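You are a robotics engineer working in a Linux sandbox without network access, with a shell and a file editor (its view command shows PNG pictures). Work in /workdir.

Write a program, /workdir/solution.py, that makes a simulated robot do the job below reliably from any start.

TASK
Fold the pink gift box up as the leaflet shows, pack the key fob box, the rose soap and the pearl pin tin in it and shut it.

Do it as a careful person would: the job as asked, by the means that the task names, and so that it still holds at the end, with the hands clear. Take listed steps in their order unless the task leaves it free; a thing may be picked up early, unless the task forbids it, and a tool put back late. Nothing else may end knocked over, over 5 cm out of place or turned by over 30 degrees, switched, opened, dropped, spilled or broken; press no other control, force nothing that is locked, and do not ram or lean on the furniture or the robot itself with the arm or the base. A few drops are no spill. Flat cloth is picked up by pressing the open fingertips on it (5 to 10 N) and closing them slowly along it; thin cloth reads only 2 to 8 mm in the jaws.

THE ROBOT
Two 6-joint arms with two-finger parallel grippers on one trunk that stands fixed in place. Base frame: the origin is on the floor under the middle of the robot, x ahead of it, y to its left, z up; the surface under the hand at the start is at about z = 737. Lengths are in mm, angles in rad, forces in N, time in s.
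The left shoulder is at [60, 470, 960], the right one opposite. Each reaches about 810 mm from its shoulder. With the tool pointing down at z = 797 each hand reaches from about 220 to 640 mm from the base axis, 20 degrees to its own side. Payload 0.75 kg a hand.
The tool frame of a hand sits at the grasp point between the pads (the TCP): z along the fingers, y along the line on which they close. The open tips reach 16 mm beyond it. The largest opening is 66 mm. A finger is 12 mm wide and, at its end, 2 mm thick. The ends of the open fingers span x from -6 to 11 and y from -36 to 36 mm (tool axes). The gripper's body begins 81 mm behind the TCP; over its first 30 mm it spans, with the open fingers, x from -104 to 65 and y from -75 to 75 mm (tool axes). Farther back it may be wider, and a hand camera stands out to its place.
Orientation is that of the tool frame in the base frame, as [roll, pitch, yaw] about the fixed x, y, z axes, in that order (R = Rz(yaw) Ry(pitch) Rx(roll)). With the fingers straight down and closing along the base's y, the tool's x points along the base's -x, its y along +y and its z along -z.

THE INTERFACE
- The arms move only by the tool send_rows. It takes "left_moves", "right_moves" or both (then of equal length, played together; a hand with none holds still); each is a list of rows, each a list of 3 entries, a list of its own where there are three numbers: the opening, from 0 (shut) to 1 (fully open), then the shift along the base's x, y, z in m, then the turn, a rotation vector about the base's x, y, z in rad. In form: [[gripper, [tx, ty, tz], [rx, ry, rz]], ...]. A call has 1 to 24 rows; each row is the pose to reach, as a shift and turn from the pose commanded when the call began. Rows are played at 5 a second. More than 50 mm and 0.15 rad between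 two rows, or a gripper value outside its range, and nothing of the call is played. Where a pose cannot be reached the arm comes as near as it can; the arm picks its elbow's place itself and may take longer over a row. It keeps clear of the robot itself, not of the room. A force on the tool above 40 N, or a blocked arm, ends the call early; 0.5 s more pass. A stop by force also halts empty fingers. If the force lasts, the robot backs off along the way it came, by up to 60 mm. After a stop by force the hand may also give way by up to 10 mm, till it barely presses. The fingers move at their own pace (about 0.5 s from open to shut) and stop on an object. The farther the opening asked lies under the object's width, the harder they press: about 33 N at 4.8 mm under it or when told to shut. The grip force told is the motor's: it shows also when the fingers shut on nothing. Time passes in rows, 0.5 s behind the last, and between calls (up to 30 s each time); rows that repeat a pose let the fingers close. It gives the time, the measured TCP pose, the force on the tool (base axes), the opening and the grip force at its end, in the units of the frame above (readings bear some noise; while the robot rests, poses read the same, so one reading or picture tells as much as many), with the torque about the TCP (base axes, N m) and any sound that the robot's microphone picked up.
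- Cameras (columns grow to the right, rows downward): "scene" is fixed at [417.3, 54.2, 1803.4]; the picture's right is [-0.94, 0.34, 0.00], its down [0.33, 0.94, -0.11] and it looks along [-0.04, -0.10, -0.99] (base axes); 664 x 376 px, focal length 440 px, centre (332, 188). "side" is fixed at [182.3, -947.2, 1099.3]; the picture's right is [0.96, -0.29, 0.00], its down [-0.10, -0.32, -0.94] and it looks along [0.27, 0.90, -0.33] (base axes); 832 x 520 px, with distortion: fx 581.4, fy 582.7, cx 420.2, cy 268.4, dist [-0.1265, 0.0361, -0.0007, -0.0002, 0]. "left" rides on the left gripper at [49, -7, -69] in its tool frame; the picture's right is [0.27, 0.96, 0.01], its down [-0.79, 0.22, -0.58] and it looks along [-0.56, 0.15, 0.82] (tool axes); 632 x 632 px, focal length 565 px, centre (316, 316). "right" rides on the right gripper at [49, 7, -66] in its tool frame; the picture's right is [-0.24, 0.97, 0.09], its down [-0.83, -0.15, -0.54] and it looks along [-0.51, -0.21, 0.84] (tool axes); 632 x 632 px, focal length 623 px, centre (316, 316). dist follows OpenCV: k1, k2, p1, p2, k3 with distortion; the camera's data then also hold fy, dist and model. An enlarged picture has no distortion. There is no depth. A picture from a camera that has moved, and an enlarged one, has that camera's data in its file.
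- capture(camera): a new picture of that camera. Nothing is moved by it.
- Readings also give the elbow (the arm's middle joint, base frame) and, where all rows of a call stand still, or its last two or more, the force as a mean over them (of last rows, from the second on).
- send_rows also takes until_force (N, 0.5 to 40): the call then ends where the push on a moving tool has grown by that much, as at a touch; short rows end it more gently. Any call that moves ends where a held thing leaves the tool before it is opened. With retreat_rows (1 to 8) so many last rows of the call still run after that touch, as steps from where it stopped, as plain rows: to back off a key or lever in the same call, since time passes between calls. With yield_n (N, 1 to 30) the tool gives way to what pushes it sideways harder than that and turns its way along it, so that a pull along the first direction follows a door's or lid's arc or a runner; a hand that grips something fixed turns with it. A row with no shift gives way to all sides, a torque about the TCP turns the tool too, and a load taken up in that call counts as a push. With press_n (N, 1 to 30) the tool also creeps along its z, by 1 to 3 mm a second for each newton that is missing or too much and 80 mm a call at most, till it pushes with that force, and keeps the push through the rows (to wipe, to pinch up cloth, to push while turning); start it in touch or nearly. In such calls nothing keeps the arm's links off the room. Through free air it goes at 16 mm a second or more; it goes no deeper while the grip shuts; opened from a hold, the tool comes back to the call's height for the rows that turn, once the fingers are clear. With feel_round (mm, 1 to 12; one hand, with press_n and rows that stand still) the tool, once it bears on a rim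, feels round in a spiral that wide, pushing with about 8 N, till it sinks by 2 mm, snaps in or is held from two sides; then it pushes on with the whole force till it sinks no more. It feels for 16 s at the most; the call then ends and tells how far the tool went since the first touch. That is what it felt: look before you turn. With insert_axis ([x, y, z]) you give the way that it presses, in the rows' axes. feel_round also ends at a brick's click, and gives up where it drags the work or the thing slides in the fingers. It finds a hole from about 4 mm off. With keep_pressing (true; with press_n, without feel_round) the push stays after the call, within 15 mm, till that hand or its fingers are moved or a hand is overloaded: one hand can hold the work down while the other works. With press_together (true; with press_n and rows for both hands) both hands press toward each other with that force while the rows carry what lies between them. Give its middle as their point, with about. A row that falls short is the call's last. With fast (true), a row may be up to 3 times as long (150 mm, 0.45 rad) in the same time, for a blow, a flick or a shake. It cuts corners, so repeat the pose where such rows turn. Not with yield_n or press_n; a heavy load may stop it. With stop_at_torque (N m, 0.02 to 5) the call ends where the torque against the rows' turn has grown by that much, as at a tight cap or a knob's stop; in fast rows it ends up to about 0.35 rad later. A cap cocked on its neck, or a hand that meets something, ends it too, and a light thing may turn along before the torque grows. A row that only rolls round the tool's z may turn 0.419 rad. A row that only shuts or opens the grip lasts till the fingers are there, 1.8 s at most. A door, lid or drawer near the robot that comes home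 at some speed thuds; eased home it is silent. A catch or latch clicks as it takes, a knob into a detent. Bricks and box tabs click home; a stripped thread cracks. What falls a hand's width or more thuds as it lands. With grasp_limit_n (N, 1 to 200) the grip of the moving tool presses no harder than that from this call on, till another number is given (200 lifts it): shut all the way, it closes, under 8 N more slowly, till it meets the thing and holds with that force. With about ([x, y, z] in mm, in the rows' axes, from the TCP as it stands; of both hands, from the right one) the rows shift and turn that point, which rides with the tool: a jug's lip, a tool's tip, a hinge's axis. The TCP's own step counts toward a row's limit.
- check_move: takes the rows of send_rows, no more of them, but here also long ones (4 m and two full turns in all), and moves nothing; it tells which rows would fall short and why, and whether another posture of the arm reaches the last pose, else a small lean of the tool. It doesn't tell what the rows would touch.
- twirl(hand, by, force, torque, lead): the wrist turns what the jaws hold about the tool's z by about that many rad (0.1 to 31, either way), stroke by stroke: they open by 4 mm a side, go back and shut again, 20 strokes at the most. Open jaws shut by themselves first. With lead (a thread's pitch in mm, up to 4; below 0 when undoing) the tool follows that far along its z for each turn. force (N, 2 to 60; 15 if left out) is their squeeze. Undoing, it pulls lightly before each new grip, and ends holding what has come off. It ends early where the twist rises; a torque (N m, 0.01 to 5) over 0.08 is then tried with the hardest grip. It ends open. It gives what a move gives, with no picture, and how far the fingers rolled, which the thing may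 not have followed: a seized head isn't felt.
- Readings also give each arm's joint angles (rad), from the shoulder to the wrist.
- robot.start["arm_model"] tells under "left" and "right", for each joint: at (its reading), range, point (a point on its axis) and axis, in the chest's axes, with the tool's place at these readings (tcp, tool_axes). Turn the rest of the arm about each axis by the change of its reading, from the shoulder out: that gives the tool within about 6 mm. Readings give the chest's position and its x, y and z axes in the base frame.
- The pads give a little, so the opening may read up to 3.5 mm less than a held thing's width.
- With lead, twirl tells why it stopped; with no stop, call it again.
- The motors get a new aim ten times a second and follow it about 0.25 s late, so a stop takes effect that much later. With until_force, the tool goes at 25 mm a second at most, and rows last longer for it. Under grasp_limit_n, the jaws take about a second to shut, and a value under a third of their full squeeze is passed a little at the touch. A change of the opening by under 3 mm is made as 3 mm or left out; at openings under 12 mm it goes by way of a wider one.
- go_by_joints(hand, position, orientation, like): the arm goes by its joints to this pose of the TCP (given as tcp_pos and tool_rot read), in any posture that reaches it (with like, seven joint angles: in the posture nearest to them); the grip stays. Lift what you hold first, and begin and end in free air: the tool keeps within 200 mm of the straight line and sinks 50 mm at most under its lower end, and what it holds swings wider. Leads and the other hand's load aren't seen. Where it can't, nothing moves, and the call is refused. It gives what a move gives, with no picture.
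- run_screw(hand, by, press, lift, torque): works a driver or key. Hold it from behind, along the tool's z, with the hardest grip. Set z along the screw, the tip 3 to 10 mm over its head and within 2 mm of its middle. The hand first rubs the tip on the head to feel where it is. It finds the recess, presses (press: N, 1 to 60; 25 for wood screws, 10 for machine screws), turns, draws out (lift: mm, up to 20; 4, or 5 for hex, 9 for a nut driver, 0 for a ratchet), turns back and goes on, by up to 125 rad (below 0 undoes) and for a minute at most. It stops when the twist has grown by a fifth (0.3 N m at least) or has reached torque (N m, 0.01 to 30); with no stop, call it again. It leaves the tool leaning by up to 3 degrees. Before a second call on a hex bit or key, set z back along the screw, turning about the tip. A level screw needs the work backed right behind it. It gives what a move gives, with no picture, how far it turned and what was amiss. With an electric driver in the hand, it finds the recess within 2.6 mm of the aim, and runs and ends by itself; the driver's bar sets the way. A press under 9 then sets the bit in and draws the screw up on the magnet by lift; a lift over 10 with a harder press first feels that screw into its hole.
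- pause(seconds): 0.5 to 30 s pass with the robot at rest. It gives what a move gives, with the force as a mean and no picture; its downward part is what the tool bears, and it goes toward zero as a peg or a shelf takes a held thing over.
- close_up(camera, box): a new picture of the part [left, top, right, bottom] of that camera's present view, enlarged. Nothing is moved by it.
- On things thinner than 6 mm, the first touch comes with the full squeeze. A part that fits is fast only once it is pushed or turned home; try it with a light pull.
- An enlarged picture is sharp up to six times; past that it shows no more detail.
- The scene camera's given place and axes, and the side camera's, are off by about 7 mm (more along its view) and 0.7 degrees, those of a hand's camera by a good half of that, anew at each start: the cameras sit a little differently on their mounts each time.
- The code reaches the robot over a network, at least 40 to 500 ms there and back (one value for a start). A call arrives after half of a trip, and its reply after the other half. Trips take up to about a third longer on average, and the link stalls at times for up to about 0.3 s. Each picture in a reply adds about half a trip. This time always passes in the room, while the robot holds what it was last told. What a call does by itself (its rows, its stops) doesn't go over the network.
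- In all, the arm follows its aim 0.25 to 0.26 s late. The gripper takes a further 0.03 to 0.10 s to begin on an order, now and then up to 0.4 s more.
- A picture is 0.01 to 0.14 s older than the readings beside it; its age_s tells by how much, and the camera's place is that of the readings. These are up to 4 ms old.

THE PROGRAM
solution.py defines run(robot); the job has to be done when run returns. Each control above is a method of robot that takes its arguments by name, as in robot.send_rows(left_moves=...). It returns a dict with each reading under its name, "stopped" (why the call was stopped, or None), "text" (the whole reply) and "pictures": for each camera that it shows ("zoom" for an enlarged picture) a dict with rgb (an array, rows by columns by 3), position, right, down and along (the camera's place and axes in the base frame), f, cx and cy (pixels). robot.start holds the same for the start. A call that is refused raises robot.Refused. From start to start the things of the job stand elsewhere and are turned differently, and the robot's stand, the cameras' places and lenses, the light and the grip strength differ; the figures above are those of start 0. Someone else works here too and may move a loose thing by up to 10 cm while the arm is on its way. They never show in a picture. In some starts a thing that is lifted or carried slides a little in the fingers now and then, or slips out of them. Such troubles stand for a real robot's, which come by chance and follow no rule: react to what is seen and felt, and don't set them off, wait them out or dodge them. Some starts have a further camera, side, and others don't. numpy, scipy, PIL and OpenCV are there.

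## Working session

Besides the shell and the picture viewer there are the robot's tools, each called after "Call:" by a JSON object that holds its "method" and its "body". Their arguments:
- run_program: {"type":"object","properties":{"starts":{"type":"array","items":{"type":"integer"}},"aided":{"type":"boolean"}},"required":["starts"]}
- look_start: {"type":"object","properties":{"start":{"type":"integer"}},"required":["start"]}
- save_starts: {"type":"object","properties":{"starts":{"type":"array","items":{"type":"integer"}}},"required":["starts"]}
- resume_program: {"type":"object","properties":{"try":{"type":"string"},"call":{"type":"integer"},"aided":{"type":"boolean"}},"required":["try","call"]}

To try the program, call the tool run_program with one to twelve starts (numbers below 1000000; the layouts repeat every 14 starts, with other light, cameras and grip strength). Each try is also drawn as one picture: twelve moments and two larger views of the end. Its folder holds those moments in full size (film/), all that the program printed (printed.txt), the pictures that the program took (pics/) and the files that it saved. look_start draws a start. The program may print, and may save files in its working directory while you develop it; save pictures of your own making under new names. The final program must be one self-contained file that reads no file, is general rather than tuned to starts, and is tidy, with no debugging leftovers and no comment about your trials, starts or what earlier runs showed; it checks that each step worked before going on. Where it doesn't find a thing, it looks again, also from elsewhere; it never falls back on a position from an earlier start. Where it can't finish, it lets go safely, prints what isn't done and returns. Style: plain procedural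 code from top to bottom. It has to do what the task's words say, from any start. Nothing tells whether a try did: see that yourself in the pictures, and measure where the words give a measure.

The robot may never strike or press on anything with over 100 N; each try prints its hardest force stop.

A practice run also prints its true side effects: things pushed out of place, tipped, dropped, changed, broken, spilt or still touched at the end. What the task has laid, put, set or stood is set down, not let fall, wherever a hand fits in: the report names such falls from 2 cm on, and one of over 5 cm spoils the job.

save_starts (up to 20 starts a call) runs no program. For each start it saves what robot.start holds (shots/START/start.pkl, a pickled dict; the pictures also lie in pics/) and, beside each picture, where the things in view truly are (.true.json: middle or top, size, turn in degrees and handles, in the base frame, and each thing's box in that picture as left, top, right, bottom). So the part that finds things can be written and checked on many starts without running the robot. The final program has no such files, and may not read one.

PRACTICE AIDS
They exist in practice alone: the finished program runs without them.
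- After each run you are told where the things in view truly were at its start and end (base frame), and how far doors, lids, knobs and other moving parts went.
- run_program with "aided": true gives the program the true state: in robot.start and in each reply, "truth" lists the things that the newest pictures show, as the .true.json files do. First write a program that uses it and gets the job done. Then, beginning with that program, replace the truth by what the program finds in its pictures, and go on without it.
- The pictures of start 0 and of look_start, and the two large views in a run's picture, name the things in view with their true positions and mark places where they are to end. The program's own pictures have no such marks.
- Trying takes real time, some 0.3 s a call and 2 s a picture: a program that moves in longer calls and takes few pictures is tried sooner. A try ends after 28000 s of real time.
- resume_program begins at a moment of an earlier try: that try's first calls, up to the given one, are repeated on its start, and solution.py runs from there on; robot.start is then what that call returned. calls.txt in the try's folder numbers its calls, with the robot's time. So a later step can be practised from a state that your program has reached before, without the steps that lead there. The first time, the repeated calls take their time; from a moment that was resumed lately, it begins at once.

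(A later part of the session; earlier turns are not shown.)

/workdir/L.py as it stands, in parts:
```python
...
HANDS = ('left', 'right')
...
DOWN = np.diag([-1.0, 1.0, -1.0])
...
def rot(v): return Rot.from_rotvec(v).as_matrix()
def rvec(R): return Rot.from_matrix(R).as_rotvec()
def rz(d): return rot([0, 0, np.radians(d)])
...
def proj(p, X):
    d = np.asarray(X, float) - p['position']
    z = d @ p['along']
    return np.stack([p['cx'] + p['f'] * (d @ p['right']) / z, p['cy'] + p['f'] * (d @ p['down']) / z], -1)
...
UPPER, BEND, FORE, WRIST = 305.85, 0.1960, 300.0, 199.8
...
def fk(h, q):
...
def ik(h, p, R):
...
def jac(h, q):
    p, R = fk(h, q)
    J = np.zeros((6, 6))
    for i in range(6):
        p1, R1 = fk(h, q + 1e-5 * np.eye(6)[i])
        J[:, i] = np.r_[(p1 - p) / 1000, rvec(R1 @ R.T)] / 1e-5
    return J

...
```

```bash
cd /workdir; python3 - <<'E'
from L import *
from scipy.optimize import least_squares
np.set_printoptions(precision=2)
jd,b,data=pickle.load(open('runs/005_start17/cal.pkl','rb'))
st=pickle.load(open('shots/17/start.pkl','rb'))
for H in HANDS:
    print(H,np.degrees(rvec(Rot.from_euler('xyz',st[H+'_tool_rot']).as_matrix().T@DOWN)))
    prev=None
    for h,q,r,k in [x for x in jd if x[0]==H and x[3]>0][:24]:
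        pm,Rm=np.array(r[h+'_tcp_pos']),Rot.from_euler('xyz',r[h+'_tool_rot']).as_matrix()
        p,R=fk(h,q);qm=ik(h,pm,Rm)
        tau=jac(h,qm).T@np.r_[r[h+'_contact_force'],r[h+'_torque']]
        if H=='left' or k==1: print(k,(pm-p).round(1),np.degrees(rvec(R.T@Rm)).round(1),np.degrees(rvec(Rm@R.T)).round(1),np.degrees(qm-prev).round(1) if prev is not None else '',tau.round(1)); prev=qm
print(jd[4][2]['text'][:200])
E
```

```text
left [ 0.38 -0.8  -0.09]
1 [-1.7  4.  -5.6] [-1.  -1.  -0.3] [1.4 0.  0.5]  [-0.1 -0.4  0.7 -0.1  0.9 -0. ]
1 [ -1.1   4.1 -15.8] [ 2.5  0.5 -0.4] [ 1.4  2.2 -0. ] [   6.9  -17.8   32.8  -38.6  -16.4 -120.9] [-0.5  0.  -2.4 -0.1 -1.5  0. ]
1 [ -0.9   3.1 -11.9] [-1.3 -0.9  1.1] [1.9 0.3 0.1] [  5.9  -2.7   9.8 -40.3  11.8 194.2] [ 0.9  0.8 -1.6 -0.1 -1.4  0. ]
1 [-4.2  1.7 -8.1] [ 1.5  0.8 -0.8] [ 0.1  1.8 -0.3] [ -36.6   -7.    18.2  105.6  -10.4 -230.8] [-0.6  0.7 -1.   0.1 -0.8 -0. ]
1 [-1.2  5.3 -2.8] [1.3 0.1 0.5] [ 0.5  1.1 -0.7] [ 38.2  17.2 -37.8 -83.6   4.2  76.6] [-0.5  0.1  1.3  0.1  1.   0. ]
1 [-1.4  1.  -4.1] [ 1.9 -0.9 -0.2] [ 0.8  1.8 -0.6] [ -35.7  -26.6   39.8   57.2   13.6 -115.5] [-0.1  0.4 -1.4  0.1 -1.1 -0.1]
1 [-1.7  2.1 -1. ] [ 0.3  0.  -0.6] [-0.3  0.6  0.3] [  6.4  -5.2  28.6  64.2 -22.2  31.8] [-0.4  0.8 -0.7  0.2 -0.3  0. ]
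1 [-1.6  3.7  0.3] [ 0.  -0.2 -0.3] [ 0.  -0.1  0.3] [  2.6   7.2 -44.2 -67.3  40.7 119.5] [ 0.5  0.3  1.8 -0.2  1.   0. ]
1 [-2.   3.8 -3.4] [ 1.7 -1.4 -0.4] [ 1.3  1.8 -0.6] [   5.5   27.2  -35.7   -2.1  -22.  -157.7] [ 1.1  1.4  2.5 -0.1  1.6  0. ]
1 [-1.4  1.8 -6.1] [-1.1 -0.7 -0.2] [ 1.3 -0.1  0.2] [  6.9 -28.3  40.2 -12.9   5.8 205.6] [-0.4  0.2 -1.8 -0.  -1.3 -0. ]
1 [-2.1  1.9 -1. ] [-0.5 -1.3  0. ] [ 1.2 -0.4 -0.6] [-10.1  34.  -59.   10.8  49.   22.4] [ 0.4  1.3  2.2 -0.4  1.7  0.1]
1 [-1.   3.3 -9.1] [ 2.5 -1.3  0.3] [1.9 1.7 1.1] [  27.6  -16.    35.2  -50.7  -19.  -184.8] [ 0.5  0.2 -2.2 -0.2 -1.8 -0. ]
1 [-3.8  2.4 -9. ] [1.8 0.5 1.1] [ 1.1  1.8 -0.6] [-14.3  -6.5  17.6  -3.8 -37.1  70. ] [ 0.6  0.4 -1.5 -0.  -1.1  0. ]
1 [-2.4  0.6 -2.1] [ 1.8 -0.3 -0.3] [ 0.4  1.7 -0.6] [-25.8 -18.   31.   74.7  -4.9 -96.7] [-0.2  0.2 -1.7  0.3 -1.  -0. ]
2 [-2.   0.8 -1.2] [ 1.8 -0.7 -0.3] [ 0.1  1.9 -0.7] [-0.  -0.9  0.4 -0.8 -0.  -0.2] [-0.4  0.4 -1.5  0.3 -0.9  0.1]
2 [-3.6  4.3 -0.1] [ 1.  -0.2 -0.5] [ 0.2  1.2 -0. ] [ 0.2 -0.   0.   0.8  0.1 -0.2] [ 0.4  0.3  0.9 -0.2  0.3 -0.1]
2 [-1.3  0.2  6.8] [ 0.9 -0.9  0.5] [-0.6  0.8 -1. ] [-1.9  0.3  0.   1.1  0.1  0.4] [-0.  -1.  -1.1  0.2 -0.  -0.1]
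2 [-2.7  3.1  2.4] [ 0.9 -0.8 -0.6] [-0.3  1.3 -0. ] [ 0.3  0.  -0.1  0.3  0.5 -1.3] [ 0.1  0.1  0.6 -0.1  0.1  0. ]
2 [-0.5  1.2  3. ] [ 1.2 -1.  -0.2] [-0.5  1.4 -0.5] [ 0.8 -0.   0.6 -0.2 -1.3  1. ] [-0.5 -0.3 -1.3  0.2 -0.5  0. ]
2 [-3.9  3.6  2.4] [ 1.  -0.7 -0.9] [-0.1  1.5  0.2] [ 0.8  1.2 -1.4 -1.   1.5 -1. ] [ 0.7  0.2  1.6 -0.1  0.8  0.1]
2 [-3.4 -0.  -1.6] [ 1.8 -0.9 -0. ] [-0.2  1.8 -0.9] [-1.4 -0.1  1.4 -0.  -0.3  0.4] [-0.1  0.1 -1.7  0.3 -0.8 -0. ]
2 [-2.5  1.9 -1.1] [ 1.6 -0.7 -0.3] [-0.   1.7 -0.6] [ 2.1 -0.7  0.1 -0.3 -0.7 -0.1] [-0.1  0.5 -1.   0.2 -0.7  0. ]
2 [-6.1  2.9 -1.4] [ 1.6 -0.4 -0.3] [ 0.2  1.6 -0.6] [-0.  -0.  -0.7  1.2  0.4  0.2] [ 0.5  0.6  1.5 -0.3  0.5 -0.1]
2 [-7.7  3.2 -5. ] [ 2.4 -0.6 -0.7] [ 0.3  2.4 -0.6] [-1.3 -0.1 -0.9 -0.3 -0.1 -0.6] [ 0.2  1.1  0.6 -0.1  0.  -0. ]
right [-0.78 -0.63  0.21]
1 [-0.3 -1.4  6.4] [-1.5 -0.1 -0. ] [0.3 1.4 0.3]  [-0.1 -0.2 -0.2 -0.1  0.1 -0. ]
1 [-1.  -3.   2.9] [-0.1 -1.  -0.4] [-1.  -0.4  0.1] [ 13.7   3.1 -11.8 -20.5  22.3 170.5] [-0.5  0.1  1.5  0.2  0.8  0. ]
1 [-0.2 -3.7  1.2] [-0.1 -1.  -0.3] [-0.9 -0.5  0.2] [  0.3  31.7 -41.7   7.   18.5 -19.1] [-0.5  0.6  2.3  0.2  1.6 -0. ]
1 [-1.6 -1.1 -2.3] [-2.4  0.  -0.8] [-0.9  2.3  0.1] [  -4.6  -29.9   48.    -9.3  -30.2 -153.1] [ 0.6  0.2 -2.  -0.2 -1.2 -0. ]
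1 [-4.8 -2.7 -2.8] [ 0.4  0.7 -0.6] [-0.5  0.7  0.4] [-9.6 -0.4 -1.  19.5  9.8 82.7] [ 0.5  1.3  1.1  0.2 -0.  -0. ]
1 [-0.4 -5.   0.1] [ 0.3 -0.2  0.8] [-0.4  0.3 -0.7] [ 13.7  20.7 -27.8  57.4 -10.8 -29. ] [ 0.4 -0.4  1.  -0.2  0.9 -0.1]
1 [ -4.6  -2.  -11.2] [0.2 1.4 0.4] [-0.5  1.3 -0.3] [-16.3  -4.   -8.8 -34.6  35.9   7.3] [-0.   1.5  0.8 -0.1 -0.3 -0. ]
1 [-1.4 -1.9  3.4] [-1.8 -0.3  0.1] [ 0.2  1.6 -0.7] [  9.    6.4  -4.8 -26.2   5.2 -70.3] [-0.2  0.3  1.4  0.2  1.   0. ]
1 [ 0.1 -4.5  0. ] [-2.3 -0.5  0.5] [-1.4  1.9 -0.1] [  9.4  15.  -27.4  24.5  -4.  -38.9] [-0.1  0.7  2.  -0.2  1.9 -0. ]
1 [-1.6  0.5  3. ] [-1.1  0.4 -0.7] [0.2 1.1 0.7] [-13.6 -52.8  92.1 -37.  -44.8 103.2] [ 0.2  0.1 -1.8 -0.1 -0.9  0.1]
1 [-2.4 -2.2  0.4] [-2.2 -1.   0.5] [-1.5  1.9  0.6] [  -0.5   39.6  -67.6   54.7   30.8 -140.8] [ 0.6  0.5  1.8 -0.2  1.4  0. ]
1 [ 0.2 -1.3 -5.3] [-0.4  0.6 -0.8] [-0.1  0.9  0.5] [ 22.2 -11.4  21.5 -50.8   4.8 168.4] [ 0.2  0.3 -1.7 -0.1 -1.6  0. ]
1 [-3.3 -2.7 -0.9] [ 0.3 -0.4  0.1] [-0.4 -0.2 -0.3] [-12.4   5.8 -11.   44.3 -36.8   6.1] [ 0.5  0.5  2.1 -0.2  1.2 -0.1]
1 [ 2.2 -3.4 -0.4] [-0.5 -0.1  1.1] [-0.   0.6 -1.1] [  1.   20.9 -38.2   9.5  50.1 -38.8] [ 0.5  0.9  2.4 -0.4  2.3 -0. ]
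time: 42.2
left_tcp_pos: [387.0, 39.7, 843.8]
left_tool_rot: [-2.59, 0.377, -2.227]
left_contact_force: [3.1, -6.4, -3.1]
left_torque: [-0.14, -0.02, -0.14]
left_gripper_width: 65.9
left_grasp_force: 
```

```bash
cd /workdir; cat > src/vis0.py <<'E'
from scipy.optimize import least_squares
HALF = [(0, -192.5), (29.3, -192.5), (33, -195.5), (62.5, -195.5), (66, -192.5), (80.7, -192.5), (83.7, -141), (83.7, -135.5), (88, -135.5), (88, -84),
        (90, -84), (90, -138.3), (127.5, -138.3), (137.5, -119), (137.5, -79.5), (139.5, -79.5), (139.5, 79.5), (137.5, 79.5), (137.5, 119),
        (127.5, 138.3), (90, 138.3), (90, 79.5), (86.5, 79.5), (86.5, 136), (83, 136), (83, 141.5), (91, 143.5), (100, 149), (109, 159), (118, 173),
        (127, 190.5), (127, 264), (83, 282), (83, 288.5), (77.5, 288.5), (66, 333.5), (0, 333.5)]
SLOT = [(29.5, -78), (29.5, -73), (66, -73), (66, -78), (29.5, -78)]

def outline_samples(step=3.0):
    P, N, I = [], [], []
    k = 0
    for chain in (HALF, SLOT):
        for a, b in zip(np.array(chain[:-1], float), np.array(chain[1:], float)):
            L = np.linalg.norm(b - a); k += 1
            if L < 4: continue
            d = (b - a) / L; n = max(1, int(L / step))
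            for t in (np.arange(n) + .5) / n:
                for m in (1, -1):
                    P.append(np.r_[(a + (b - a) * t) * [m, 1], 0]); N.append([d[1] * m, -d[0], 0]); I.append(k)
    return np.array(P), np.array(N), np.array(I)

def sample(im, uv):
    uv = uv.astype(np.float32)
    return cv2.remap(im, uv[..., 0], uv[..., 1], cv2.INTER_LINEAR, borderMode=cv2.BORDER_CONSTANT, borderValue=0)

def project(pic, c, C, X):
    d = (X - c) @ C
    return d[..., :2] / np.maximum(d[..., 2:], 1) * pic['f'] + [pic['cx'] - .5, pic['cy'] - .5]

def pinkness(rgb):
    f = cv2.GaussianBlur(rgb.astype(np.float32), (0, 0), 1.0)
    return (f[..., 0] - f[..., 1]) / (f[..., 0] + f[..., 1] + 20), f

def find_edges(pic, c, C, P, N, reach):
    k, f = pinkness(pic['rgb'])
    u = project(pic, c, C, P); t = project(pic, c, C, P + np.cross([0, 0, 1], N)) - u
    n = np.c_[t[:, 1], -t[:, 0]]; n /= np.linalg.norm(n, axis=1)[:, None] + 1e-9
    n *= np.sign(np.sum(n * (project(pic, c, C, P + N) - u), 1))[:, None]
    s = np.arange(-reach - 6, reach + 7)
    uv = u[:, None] + s[None, :, None] * n[:, None]
    H, W = k.shape
    ins = (uv[..., 0] > 1) & (uv[..., 1] > 1) & (uv[..., 0] < W - 2) & (uv[..., 1] < H - 2)
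    K = sample(k, uv); Rr = sample(f[..., 0], uv)
    if 'mask' in pic: ins &= sample(pic['mask'], uv) < .5
    g = np.zeros_like(Rr); g[:, 1:-1] = Rr[:, :-2] - Rr[:, 2:]
    good = np.zeros_like(ins)
    good[:, 4:-4] = ins[:, :-8] & ins[:, 8:] & (K[:, :-8] > .03) & (Rr[:, 8:] < .85 * Rr[:, :-8])
    sc = g * good * (1 - .5 * np.abs(s) / (reach + 6))
    j = np.clip(sc.argmax(1), 1, len(s) - 2); i = np.arange(len(j))
    a, b, d = g[i, j - 1], g[i, j], g[i, j + 1]
    off = np.clip(.5 * (a - d) / np.minimum(a - 2 * b + d, -1e-3), -1, 1)
    keep = sc[i, j] > 10
    return keep, u + n * (s[j] + off)[:, None], n

def fit_cam(pic, c, C, P, N, reaches=(70, 50, 30, 20, 10, 6, 4)):
    x = np.zeros(6)
    for reach in reaches:
        keep, e, n = find_edges(pic, c + x[:3], rot(x[3:] / 200) @ C, P, N, reach)
        def res(x): return np.r_[np.sum((project(pic, c + x[:3], rot(x[3:] / 200) @ C, P[keep]) - e[keep]) * n[keep], 1), x * reach * .01]
        o = least_squares(res, x, loss='cauchy', f_scale=reach / 6); x = o.x
    return c + x[:3], rot(x[3:] / 200) @ C, keep, e, n, o.fun[:-6]
E
cat src/lib0.py src/kin.py src/vis0.py > L.py; cat > a1.py <<'E'
from L import *
import sys
np.set_printoptions(precision=2)
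jd,b,data=pickle.load(open(sys.argv[1]+'/cal.pkl','rb'))
P,N,I=outline_samples();B=rz(b['yaw']);Pw=P@B.T+np.r_[b['centre'][:2],b['foot_top_z'][1]];Nw=N@B.T
ims=[];out=[]
masks={}
for H in HANDS:
    m=np.max([z['rgb'].max(2) for h,r,z in data if h==H and r[h+'_gripper_width']>60],0)
    masks[H]=cv2.dilate((cv2.GaussianBlur(m,(0,0),2)<130).astype(np.float32),np.ones((9,9)))
for h,r,z in data:
    if h in HANDS:
        if r[h+'_gripper_width']<60: continue
        z['mask']=masks[h]
    C=np.c_[z['right'],z['down'],z['along']];C=Rot.from_matrix(C).as_matrix()
    c1,C1,keep,e,n,f=fit_cam(z,z['position'],C,Pw,Nw)
    s=''
    if h in HANDS:
        pm=np.array(r[h+'_tcp_pos']);Rm=Rot.from_euler('xyz',r[h+'_tool_rot']).as_matrix();D=C1@C.T
        pt=c1+D@(pm-z['position'])
        s=(pt-pm).round(1),np.degrees(ik(h,pt,D@Rm)-ik(h,pm,Rm)).round(1)
    print(h,keep.sum(),np.median(np.abs(f)).round(2),(np.abs(f)<1.5).mean().round(2),np.degrees(rvec(C1@C.T)).round(1),*s)
    out.append((h,r,{k:v for k,v in z.items() if k not in('rgb','mask')},c1,C1,keep,e,n,f))
    im=z['rgb'][:,:,::-1].copy()
    for u in project(z,c1,C1,Pw): cv2.circle(im,tuple(np.clip(u,-9999,9999).round().astype(int).tolist()),2,(255,0,0),-1)
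    ims.append(cv2.resize(im,(240,240),interpolation=cv2.INTER_AREA))
pickle.dump((b,out),open(sys.argv[1]+'/fit.pkl','wb'))
cv2.imwrite('v/a.png',np.vstack([np.hstack(ims[i:i+8]) for i in range(0,32,8)]))
E
python3 a1.py runs/005_start17
```

```text
scene 571 0.09 0.99 [-0.5 -0.5 -0.6]
zoom 441 0.12 1.0 [-0.5 -1.  -0.6]
zoom 571 0.13 1.0 [-0.4 -0.5 -0.6]
zoom 341 0.1 1.0 [-0.4 -0.4 -0.6]
left 163 0.08 1.0 [-0.2  2.1 -1.8] [3.5 6.3 6.9] [-1.5  0.6 -2.4  2.2  4.4 -1.8]
left 259 0.11 1.0 [ 0.5  1.4 -0.7] [7.6 9.9 0.2] [-1.8 -0.4  0.1  4.   1.2 -5.2]
left 168 0.12 0.99 [1.6 1.4 0.7] [ 4.8 10.7 -1. ] [-1.2 -0.3  0.   2.4  1.1 -3.1]
left 309 0.12 0.98 [-1.7  0.4 -0.8] [5.8 4.2 3.3] [-1.7  0.5 -0.9  1.6  2.5 -2.7]
left 212 0.1 1.0 [ 1.   1.3 -0.3] [ 8.4 11.8 -0.4] [-1.7 -0.8  1.   3.   0.3 -4.1]
left 387 0.12 0.99 [-1.8  1.4 -1. ] [6.1 2.9 4.5] [-1.9  0.8 -1.7  1.9  2.9 -3.1]
left 440 0.12 0.97 [-1.8 -0.3 -0.2] [7.4 3.4 4.6] [-2.3  0.1 -0.3 -0.2  2.4 -1.7]
left 333 0.12 1.0 [-1.4  1.4 -1.4] [1.3 4.7 6.3] [-1.4 -0.1 -0.6  1.5  2.4 -2.7]
left 316 0.14 1.0 [-0.8  1.3 -1.6] [5.9 5.2 4. ] [-1.5  0.8 -2.   2.6  3.1 -3. ]
left 195 0.17 1.0 [-0.2  1.7 -1.2] [0.4 6.  3.3] [-1.3 -0.3 -0.1  1.9  2.  -3.1]
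left 186 0.13 0.99 [-1.9  2.1 -2.2] [2.3 5.5 8.5] [-1.2  0.9 -2.5  2.1  3.3 -2.4]
left 151 0.18 1.0 [ 1.   2.8 -0.3] [4.7 7.7 1.7] [-1.5 -0.2 -0.3  1.7  1.1 -3.4]
left 288 0.13 1.0 [ 0.7  1.7 -0.1] [ 5.2 11.4  0.8] [-1.8 -0.5  0.2  2.4  0.7 -3.9]
left 469 0.1 0.99 [-1.9  0.9 -0.8] [6.4 3.4 4.1] [-2.2  0.6 -1.2  1.7  2.9 -3.2]
right 277 0.16 1.0 [-2.4 -2.2  4.7] [-3.3 -0.2  7.8] [ 1.4 -1.5  0.7 -3.8  0.6 -1.1]
right 84 0.09 1.0 [-3.  -1.8  3.5] [-0.2 16.1  7.1] [ 2.7  1.7 -3.2 -2.8  3.  -0.8]
right 142 0.14 1.0 [-2.4 -2.1  3.5] [-4.3 14.5  9.2] [ 2.4  1.2 -3.2 -3.1  2.6 -1.1]
right 225 0.17 1.0 [-2.1 -2.1  4.8] [ 0.2  4.8 12.6] [ 1.5 -1.3 -0.  -3.   1.  -2.1]
right 84 0.08 1.0 [-2.7 -1.3  4.2] [-3.2  5.7  9.3] [ 2.6 -0.6 -0.7 -3.3  2.2 -0.1]
right 283 0.16 1.0 [-1.9 -3.8  3.7] [-12.9  -0.6   0.2] [ 2.1 -1.3  1.  -4.7 -0.8  0.4]
right 133 0.14 1.0 [-2.2 -1.5  3.6] [-3.  -2.1  9.2] [ 1.3 -0.9 -0.6 -3.   1.8 -1.2]
right 158 0.22 0.99 [-2.1 -2.   3.6] [ 3.8  1.2 12.3] [ 1.1 -0.6 -0.8 -3.4  1.  -1.7]
right 127 0.27 1.0 [-2.  -3.4  2.6] [4.9 0.9 4.9] [ 1.   1.1 -3.4 -4.   2.1 -1. ]
right 217 0.1 1.0 [-2.  -1.7  5.3] [-4.7  2.4  9.6] [ 2.2 -2.2  0.9 -2.8  1.1 -1.5]
right 133 0.08 1.0 [-2.4 -3.1  3.2] [ 2.8 -0.5 -0.8] [ 1.   0.5 -1.8 -4.1  0.9 -0.7]
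right 192 0.09 1.0 [-1.6 -2.5  4.1] [-5.5  7.  11.9] [ 2.4 -0.8 -0.2 -3.2  1.2 -0.8]
right 155 0.11 1.0 [-2.6 -3.7  3.4] [-13.    5.    2.5] [ 2.3 -0.9  0.5 -5.7 -0.1  1.5]
right 200 0.17 1.0 [-1.9 -3.9  2.2] [-5.4 -1.9  0. ] [ 1.6 -1.7  2.1 -4.2 -1.  -0.6]
```

View /workdir/v/a.png

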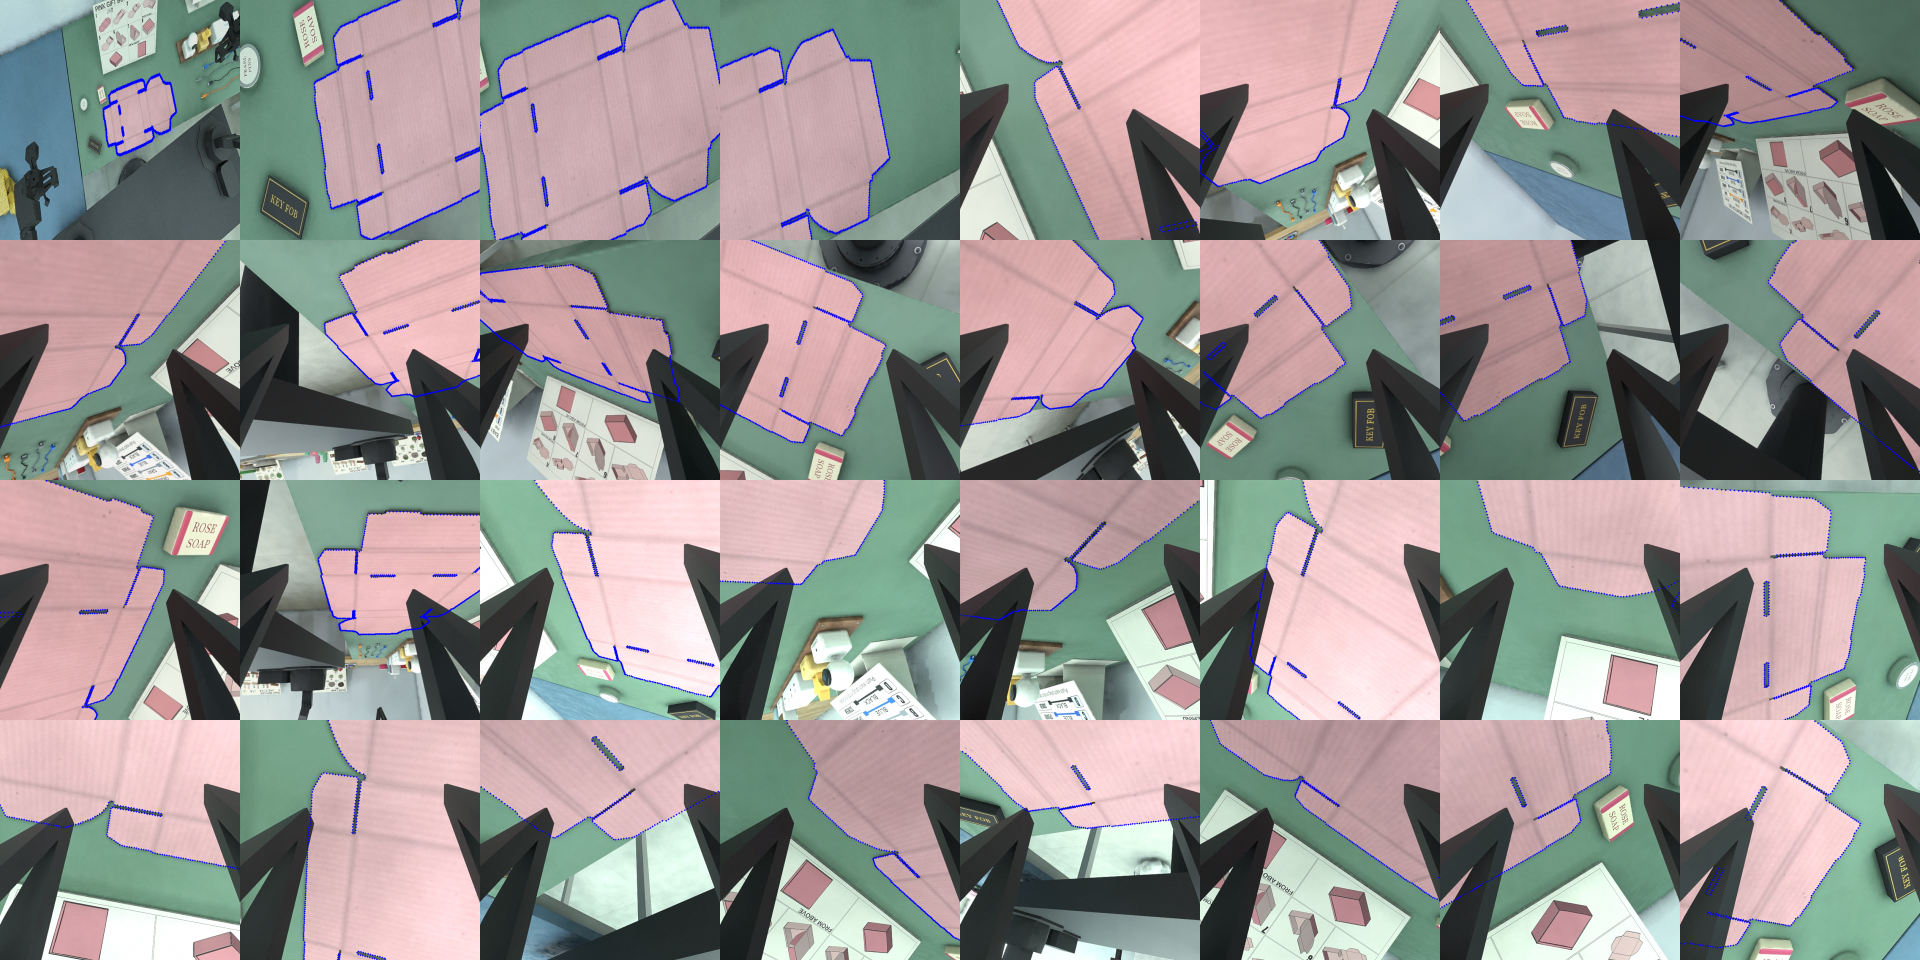

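```bash
cd /workdir; cat > a2.py <<'E'
from L import *
import sys
np.set_printoptions(precision=2)
b,out=pickle.load(open(sys.argv[1]+'/fit.pkl','rb'))
def grav(h,q):
    def U(q):
        p,R=fk(h,q); w=p-R[:,2]*WRIST; e=UPPER*np.cos(q[1]+BEND)
        return 9.81e-3*(0.9*(p-R[:,2]*115-R[:,0]*10)[2]+0.45*w[2]+(0.3+0.55)*e)
    return np.array([-(U(q+1e-5*np.eye(6)[i])-U(q))/1e-5 for i in range(6)])
for H in HANDS:
    obs=[];prev=ik(H,np.array([330,480 if H=='left' else -560,1000]),DOWN)
    for h,r,z,c1,C1,keep,e,n,f in out:
        if h!=H: continue
        pm=np.array(r[h+'_tcp_pos']);Rm=Rot.from_euler('xyz',r[h+'_tool_rot']).as_matrix()
        C=Rot.from_matrix(np.c_[z['right'],z['down'],z['along']]).as_matrix()
        q=ik(h,pm,Rm)
        obs.append((q,np.sign(q-prev),grav(h,q),Rm.T@(z['position']-pm),Rm.T@C,c1,C1));prev=q
    cm=np.mean([o[3] for o in obs],0)
    for name,use in (('off',[1,0,0,0,0]),('off+cam',[1,1,0,0,0]),('+flex',[1,1,1,0,0]),('+flex+back',[1,1,1,1,0]),('+flex+gback',[1,1,1,0,1]),('all',[1,1,1,1,1])):
        def res(x):
            x=x.reshape(5,6);y=x*np.array(use)[:,None];o=[]
            for q,s,g,_,Cm,c1,C1 in obs:
                p,R=fk(H,q+np.radians(y[0]+y[2]*g-y[3]*s+y[4]*np.tanh(g/.05)))
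                Rt=C1@(rot(np.radians(y[1,3:]))@Cm).T; pt=c1-Rt@(cm+y[1,:3])
                o.append(np.r_[pt-p,np.degrees(rvec(Rt@R.T))*3])
            return np.r_[np.ravel(o),x.ravel()*.1]
        o=least_squares(res,np.zeros(30));f=o.fun[:-30].reshape(-1,6)
        print(H,name,f.std(0))
        if name in('+flex','all'): print(o.x.reshape(5,6))
    print(f.round(1).T)
E
python3 a2.py runs/005_start17
```

```text
left off [2.1  1.52 1.15 1.07 1.37 0.29]
left off+cam [0.76 1.15 0.94 0.96 1.27 0.37]
left +flex [0.67 1.18 0.61 1.15 1.21 0.37]
[[-1.26  0.95 -0.54  1.99  1.75 -2.53]
 [ 2.24  1.63 -2.79 -0.09 -0.12  0.39]
 [ 0.   -0.07 -0.04 -0.59  0.02  2.71]
 [ 0.    0.    0.    0.    0.    0.  ]
 [ 0.    0.    0.    0.    0.    0.  ]]
left +flex+back [0.6  1.22 0.64 1.16 1.19 0.36]
left +flex+gback [0.67 1.17 0.62 1.14 1.22 0.38]
left all [0.6  1.2  0.65 1.16 1.19 0.37]
[[-1.3   0.52 -0.2   2.06  1.74 -2.57]
 [ 2.22  1.65 -2.67 -0.11 -0.1   0.41]
 [-0.   -0.08 -0.06 -1.26  0.2   1.95]
 [-0.04 -0.01  0.04 -0.03  0.05 -0.04]
 [ 0.    0.52 -0.2   0.19 -0.06  0.07]]
[[ 0.6 -0.4  0.4  0.2 -0.6  0.8  0.9  0.4 -0.2  0.3  0.7  1.6  0.7  1.3]
 [-1.3 -0.2  0.3 -1.8 -0.   0.7  1.8  0.9 -1.4  2.1  0.   2.1 -0.1  0.9]
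 [ 1.8 -0.6  0.2 -0.4 -0.1 -0.   0.9  0.7 -0.9  0.1 -0.3  0.  -0.3  0.2]
 [ 0.8 -2.  -1.9  0.3 -1.8  0.6  0.4  1.1 -0.2 -0.1  0.9 -1.2 -2.2  0.3]
 [ 4.5  1.7  1.6  1.2  1.4  1.   1.1 -0.2  1.7  0.3  0.6 -0.8  0.1  0.6]
 [-1.3 -0.9 -1.2 -1.2 -1.5 -0.8 -1.4 -1.  -0.1 -0.7 -0.7 -1.4 -1.4 -0.9]]
right off [4.58 4.28 2.59 1.02 1.57 0.85]
right off+cam [1.23 1.41 1.27 0.9  1.31 0.73]
right +flex [1.03 1.27 1.38 0.96 1.22 0.65]
[[ 1.58  0.65  1.   -3.66  0.15 -1.05]
 [ 6.09  0.51 -8.8   0.22 -0.12  0.27]
 [ 0.    0.01 -0.54  0.21 -0.47  2.03]
 [ 0.    0.    0.    0.    0.    0.  ]
 [ 0.    0.    0.    0.    0.    0.  ]]
right +flex+back [0.91 1.31 1.   0.89 1.27 0.64]
right +flex+gback [0.97 1.01 1.38 1.06 1.19 0.6 ]
right all [0.96 1.04 0.96 0.96 1.25 0.62]
[[ 1.59  0.35  0.88 -3.7   0.14 -1.03]
 [ 6.28  0.61 -8.66  0.2   0.02  0.26]
 [ 0.   -0.   -0.77 -1.3   1.41 -0.38]
 [-0.01 -0.15  0.    0.08 -0.    0.02]
 [ 0.    0.35  0.88  0.35 -0.45  0.35]]
[[-1.5  2.2  0.1 -0.7 -0.2 -0.5 -0.2  1.3  0.3 -1.1 -1.   0.9  0.4  0. ]
 [ 0.4  1.5  0.4 -0.4  0.5  1.1 -2.1 -1.5  1.5 -0.4  1.4  0.5  0.   0.9]
 [ 1.5 -1.5  1.8 -0.   0.3 -0.2  0.3  0.8  0.4  0.6 -0.4  0.7 -1.6 -0.9]
 [ 0.3 -1.5  0.3 -1.  -1.  -0.4  1.7  1.1 -1.4  0.2 -0.6  1.1 -0.8 -0.5]
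 [-0.8  0.9  1.   0.6  1.3 -1.9  2.9  0.6  0.7 -0.  -1.1  0.8 -1.2 -1.1]
 [ 0.1 -1.   0.1  0.1 -1.3 -0.6 -0.1  0.4 -0.6  0.8 -1.1  0.2 -1.  -0.7]]
```

```bash
cd /workdir; python3 - <<'E'
from L import *
np.set_printoptions(precision=2)
# plate front edge: search x,z maximising the dark->bright step over all starts
sc=[pickle.load(open(f'shots/{i}/start.pkl','rb'))['pictures']['scene'] for i in range(20)]
def score(P,d):
    s=0
    for p in sc:
        g=cv2.GaussianBlur(p['rgb'][...,1].astype(np.float32),(0,0),4)
        a,b=proj(p,P+d),proj(p,P-d);m=(a>2).all(1)&(a<[660,372]).all(1)&(b>2).all(1)&(b<[660,372]).all(1)
        if m.sum()>4: s+=np.median((sample(g,a[None])-sample(g,b[None]))[0][m])
    return s
ys=np.linspace(-400,400,30)
r=sorted([(score(np.c_[0*ys+x,ys,0*ys+z],np.array([4,0,0])),x,z) for x in range(150,230,5) for z in range(740,900,10)])[::-1][:5];print(r)
jd,b,data=pickle.load(open('runs/005_start17/cal.pkl','rb'))
ims=[]
for H in HANDS:
    d=[(r,z) for h,r,z in data if h==H]
    row=[np.max([z['rgb'] for r,z in d[:-2]],0),d[-2][1]['rgb'],d[-1][1]['rgb']]
    print([r[H+'_gripper_width'] for r,z in d[-3:]])
    r,z=d[-1];pm=np.array(r[H+'_tcp_pos']);Rm=Rot.from_euler('xyz',r[H+'_tool_rot']).as_matrix();C=np.c_[z['right'],z['down'],z['along']]
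    off={'left':[2.24,1.63,-2.79,-0.09,-0.12,0.39],'right':[6.09,0.51,-8.8,0.22,-0.12,0.27]}[H]
    c=Rm.T@(z['position']-pm)+off[:3];C=rot(np.radians(off[3:]))@Rm.T@C
    row=[im[:,:,::-1].copy() for im in row]
    for im,w in zip(row,[r[H+'_gripper_width'] for r,z in d[-3:]]):
        for s in (-1,1):
            for x in (-2,8):
                u=project(z,c,C,np.array([x,s*w/2,15]));cv2.circle(im,(int(u[0]),int(u[1])),3,(0,0,255),-1)
    ims.append(np.hstack(row))
cv2.imwrite('v/a.png',np.vstack(ims))
E
```

```text
[(np.float32(219.2196), 180, 790), (np.float32(215.44539), 180, 800), (np.float32(214.15103), 180, 780), (np.float32(211.32446), 180, 760), (np.float32(210.69406), 180, 770)]
[65.9, 33.1, 0.0]
[65.9, 33.1, 0.0]
```

View /workdir/v/a.png

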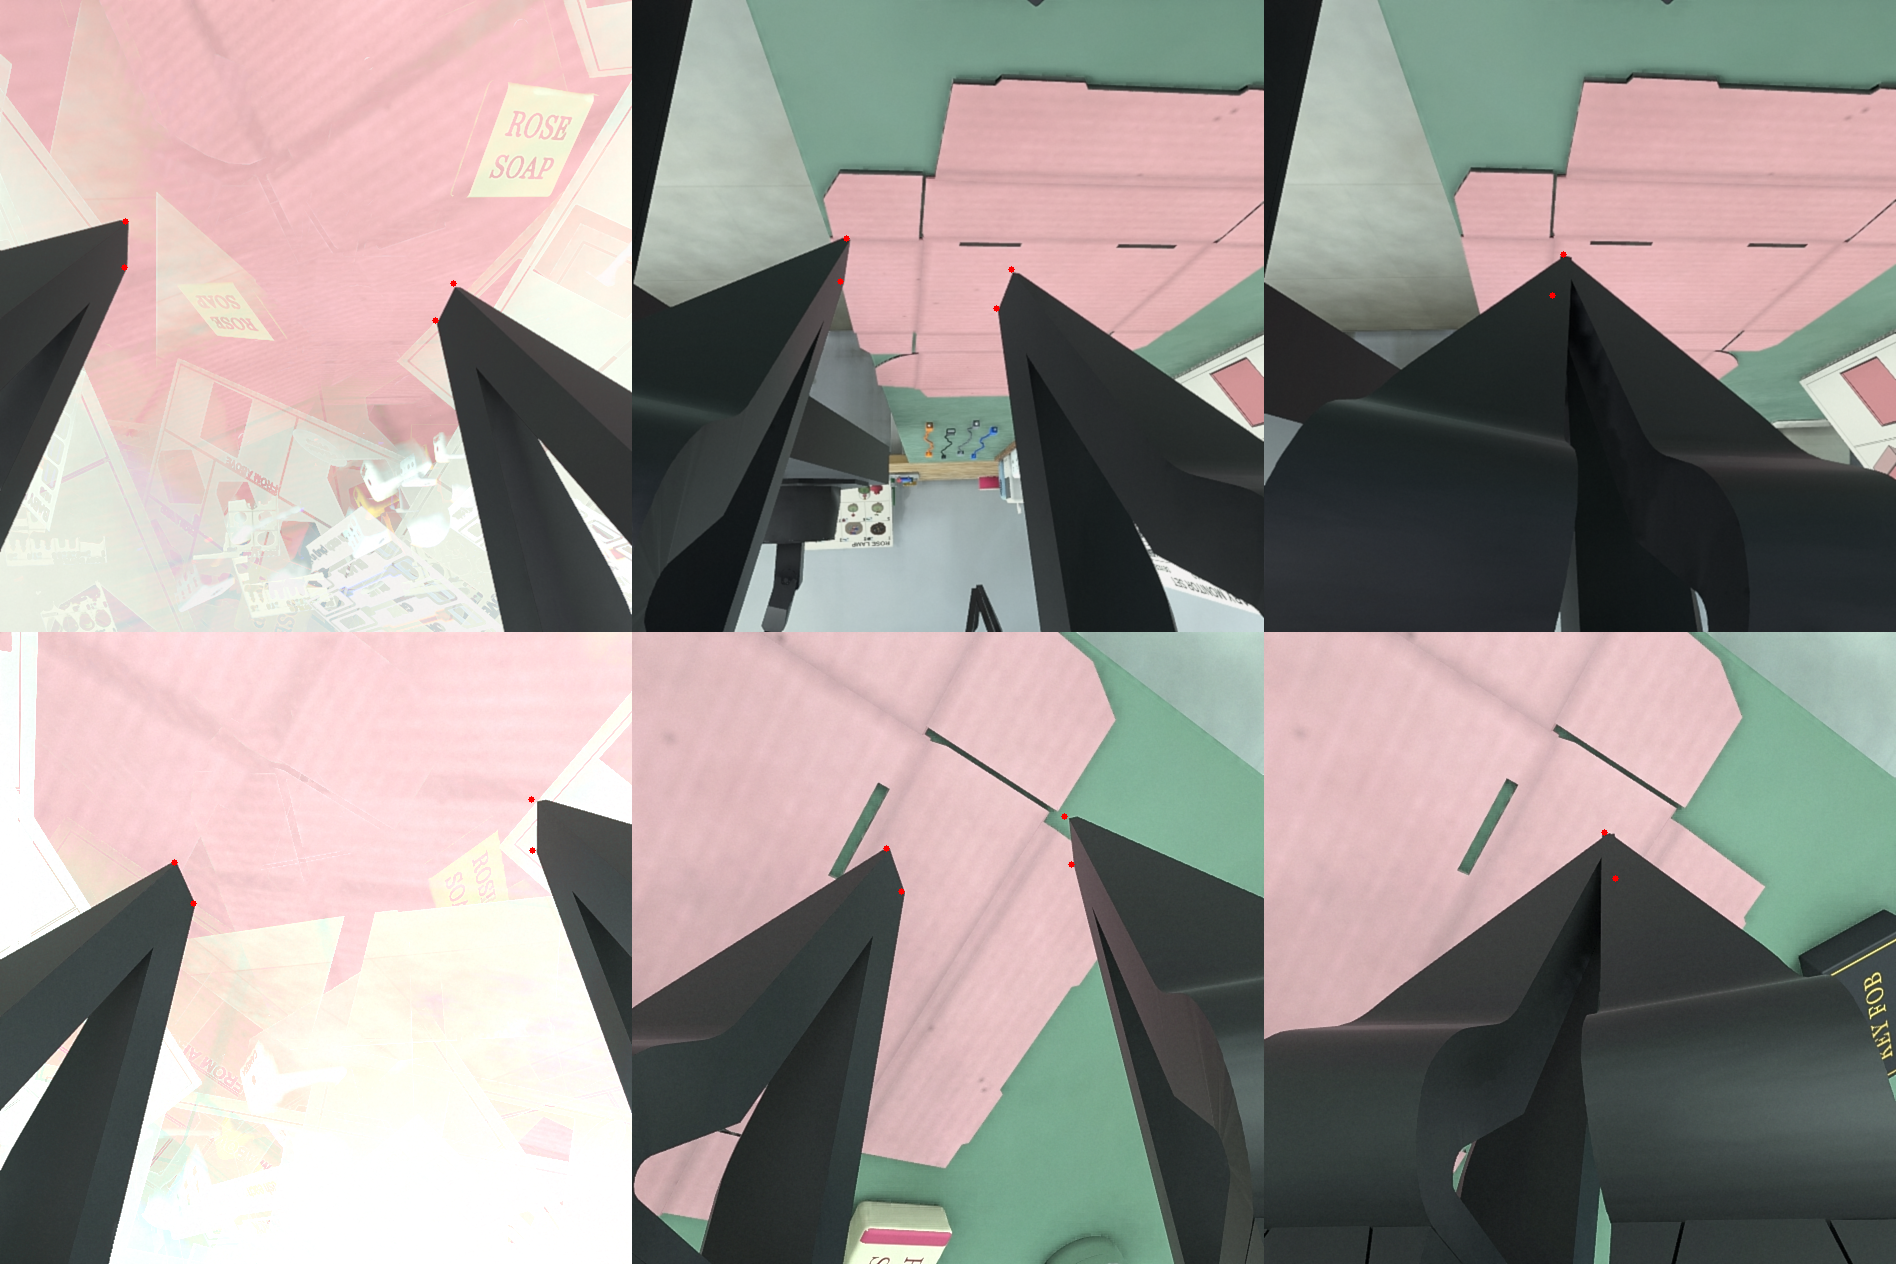

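```bash
cd /workdir; cat > a3.py <<'E'
from L import *
import sys
np.set_printoptions(precision=2)
jd,b,data=pickle.load(open('runs/005_start17/cal.pkl','rb'))
def grav(h,q):
    def U(q):
        p,R=fk(h,q); w=p-R[:,2]*WRIST; e=UPPER*np.cos(q[1]+BEND)
        return 9.81e-3*(0.9*(p-R[:,2]*115-R[:,0]*10)[2]+0.45*w[2]+(0.3+0.55)*e)
    return np.array([-(U(q+1e-5*np.eye(6)[i])-U(q))/1e-5 for i in range(6)])
for H in HANDS:
    obs=[]
    for h,q,r,k in jd:
        if h==H and k>0: obs.append((fk(h,q),ik(h,np.array(r[h+'_tcp_pos']),Rot.from_euler('xyz',r[h+'_tool_rot']).as_matrix()),grav(h,q),k))
    def res(x):
        y=x.reshape(-1,6);prev=ik(H,np.array([330,480 if H=='left' else -560,1000]),DOWN);o=[]
        for (p,R),qm,g,k in obs:
            q=ik(H,p+y[0,:3],R@rot(np.radians(y[0,3:])))+np.radians(y[1]*g+y[3])
            d=np.radians(np.abs(y[2]))
            o.append(np.degrees(np.clip(prev,q-d,q+d)-qm)*(1 if k==1 else .5));prev=qm
        return np.r_[np.ravel(o),x*.02]
    o=least_squares(res,np.r_[np.zeros(12),np.ones(6)*.2,np.zeros(6)]);print(H,o.x.reshape(-1,6));f=o.fun[:-24].reshape(-1,6);print(f[:14].std(0),f[14:].std(0));print(f[:24].T.round(1));print(np.array([x[2] for x in obs[:14]]).T.round(1))
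E
python3 a3.py
```

```text
left [[-0.12 -0.72  6.37  0.47 -0.88  0.05]
 [-0.    0.13  0.02  0.86  0.3   3.16]
 [ 0.14  0.75  0.43  0.16  0.2   0.34]
 [-0.09 -0.09  0.38 -0.01  0.06 -0.04]]
[0.07 0.14 0.13 0.24 0.09 0.24] [0.05 0.06 0.06 0.1  0.09 0.15]
[[-0.1 -0.   0.   0.   0.  -0.  -0.   0.1 -0.  -0.2 -0.  -0.  -0.1 -0.1  0.  -0.   0.1  0.1  0.1  0.  -0.  -0.  -0.   0. ]
 [ 0.  -0.3 -0.1 -0.1  0.2 -0.   0.2 -0.2  0.   0.1  0.2 -0.1  0.   0.1  0.   0.  -0.  -0.   0.  -0.1  0.   0.1  0.   0. ]
 [ 0.1  0.1 -0.   0.1 -0.2  0.2 -0.1  0.   0.2 -0.2 -0.1 -0.1 -0.1  0.1  0.1 -0.1  0.   0.   0.1 -0.   0.  -0.1 -0.  -0. ]
 [-0.2 -0.  -0.   0.5 -0.2  0.1 -0.5 -0.1 -0.   0.3  0.   0.1  0.2  0.3  0.1 -0.1 -0.  -0.2 -0.  -0.  -0.1 -0.  -0.1 -0. ]
 [ 0.   0.   0.2  0.   0.1 -0.1  0.2 -0.  -0.  -0.  -0.   0.  -0.   0.2 -0.1  0.2 -0.2 -0.  -0.2 -0.  -0.   0.   0.1  0. ]
 [-0.1 -0.1  0.4 -0.5  0.1  0.1  0.   0.2  0.2 -0.4  0.1 -0.  -0.2 -0.3  0.1  0.1 -0.1  0.2 -0.1 -0.   0.   0.  -0.1  0.2]]
[[-0.  -0.  -0.  -0.  -0.  -0.  -0.  -0.  -0.  -0.  -0.  -0.  -0.  -0. ]
 [10.3  8.8  8.1  7.2  9.5  6.3  5.   7.1  9.7  6.9  9.7  8.3  7.9  5.4]
 [ 4.3  4.   3.5  3.2  4.   3.2  2.3  3.7  4.1  3.7  3.8  3.5  3.6  2.9]
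 [-0.2 -0.   0.4 -0.3  0.2 -0.3 -0.2 -0.3 -0.3 -0.1 -0.2  0.3  0.2 -0.3]
 [ 0.3  0.4 -0.  -0.   0.4 -0.1 -0.3 -0.   0.3  0.1 -0.2 -0.2  0.2 -0.1]
 [ 0.  -0.   0.   0.  -0.  -0.   0.   0.  -0.1  0.  -0.   0.  -0.  -0. ]]
right [[ 0.92  1.07  9.92 -0.95 -0.82 -0.04]
 [-0.    0.1   0.38  0.4   0.25  1.56]
 [ 0.12  0.74  0.34  0.14  0.17  0.1 ]
 [-0.06  0.28 -0.84 -0.02 -0.14 -0.04]]
[0.07 0.14 0.16 0.1  0.21 0.15] [0.08 0.08 0.15 0.06 0.13 0.07]
[[-0.   0.1  0.1 -0.  -0.1  0.  -0.  -0.1  0.  -0.2  0.   0.1 -0.1  0.1  0.1 -0.1  0.  -0.1 -0.   0.   0.2  0.  -0.1  0.1]
 [-0.3 -0.2  0.1 -0.   0.1 -0.   0.1  0.   0.3  0.2 -0.1 -0.   0.1  0.2 -0.2 -0.1  0.1 -0.1 -0.  -0.  -0.2 -0.   0.   0. ]
 [-0.  -0.1 -0.1  0.   0.   0.2 -0.4  0.2 -0.3 -0.1  0.2  0.  -0.1 -0.1  0.4  0.2  0.1  0.1  0.1  0.   0.   0.  -0.1  0.1]
 [-0.   0.  -0.1  0.1  0.   0.2  0.1  0.  -0.1  0.1 -0.  -0.2 -0.  -0.1 -0.1 -0.   0.   0.  -0.  -0.1 -0.1 -0.1  0.  -0.1]
 [-0.3  0.1  0.2 -0.1 -0.1 -0.2  0.3 -0.2  0.2 -0.  -0.3  0.1  0.3  0.1 -0.3 -0.2 -0.  -0.2  0.1  0.1 -0.  -0.   0.   0. ]
 [ 0.3  0.1  0.   0.1 -0.2 -0.2 -0.1 -0.2 -0.1 -0.  -0.1  0.1 -0.1 -0.  -0.   0.1 -0.   0.   0.   0.1  0.   0.   0.1  0.1]]
[[-0.  -0.  -0.  -0.  -0.  -0.  -0.  -0.  -0.  -0.  -0.  -0.  -0.  -0. ]
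 [ 5.9  6.3  9.2  6.2  6.2  8.7  8.3  8.7  9.9  4.4  9.   7.7  8.9 10.2]
 [ 3.2  3.4  3.6  3.2  3.2  3.8  3.8  3.6  4.   2.9  3.8  3.5  4.1  4. ]
 [ 0.   0.3  0.3  0.2  0.1 -0.3 -0.1  0.1 -0.2  0.1 -0.4  0.3 -0.1 -0.3]
 [ 0.3 -0.1 -0.1  0.1  0.   0.1 -0.  -0.1  0.1  0.1  0.  -0.1  0.4  0.1]
 [-0.   0.   0.  -0.  -0.   0.1  0.  -0.  -0.  -0.  -0.  -0.   0.1  0. ]]
```

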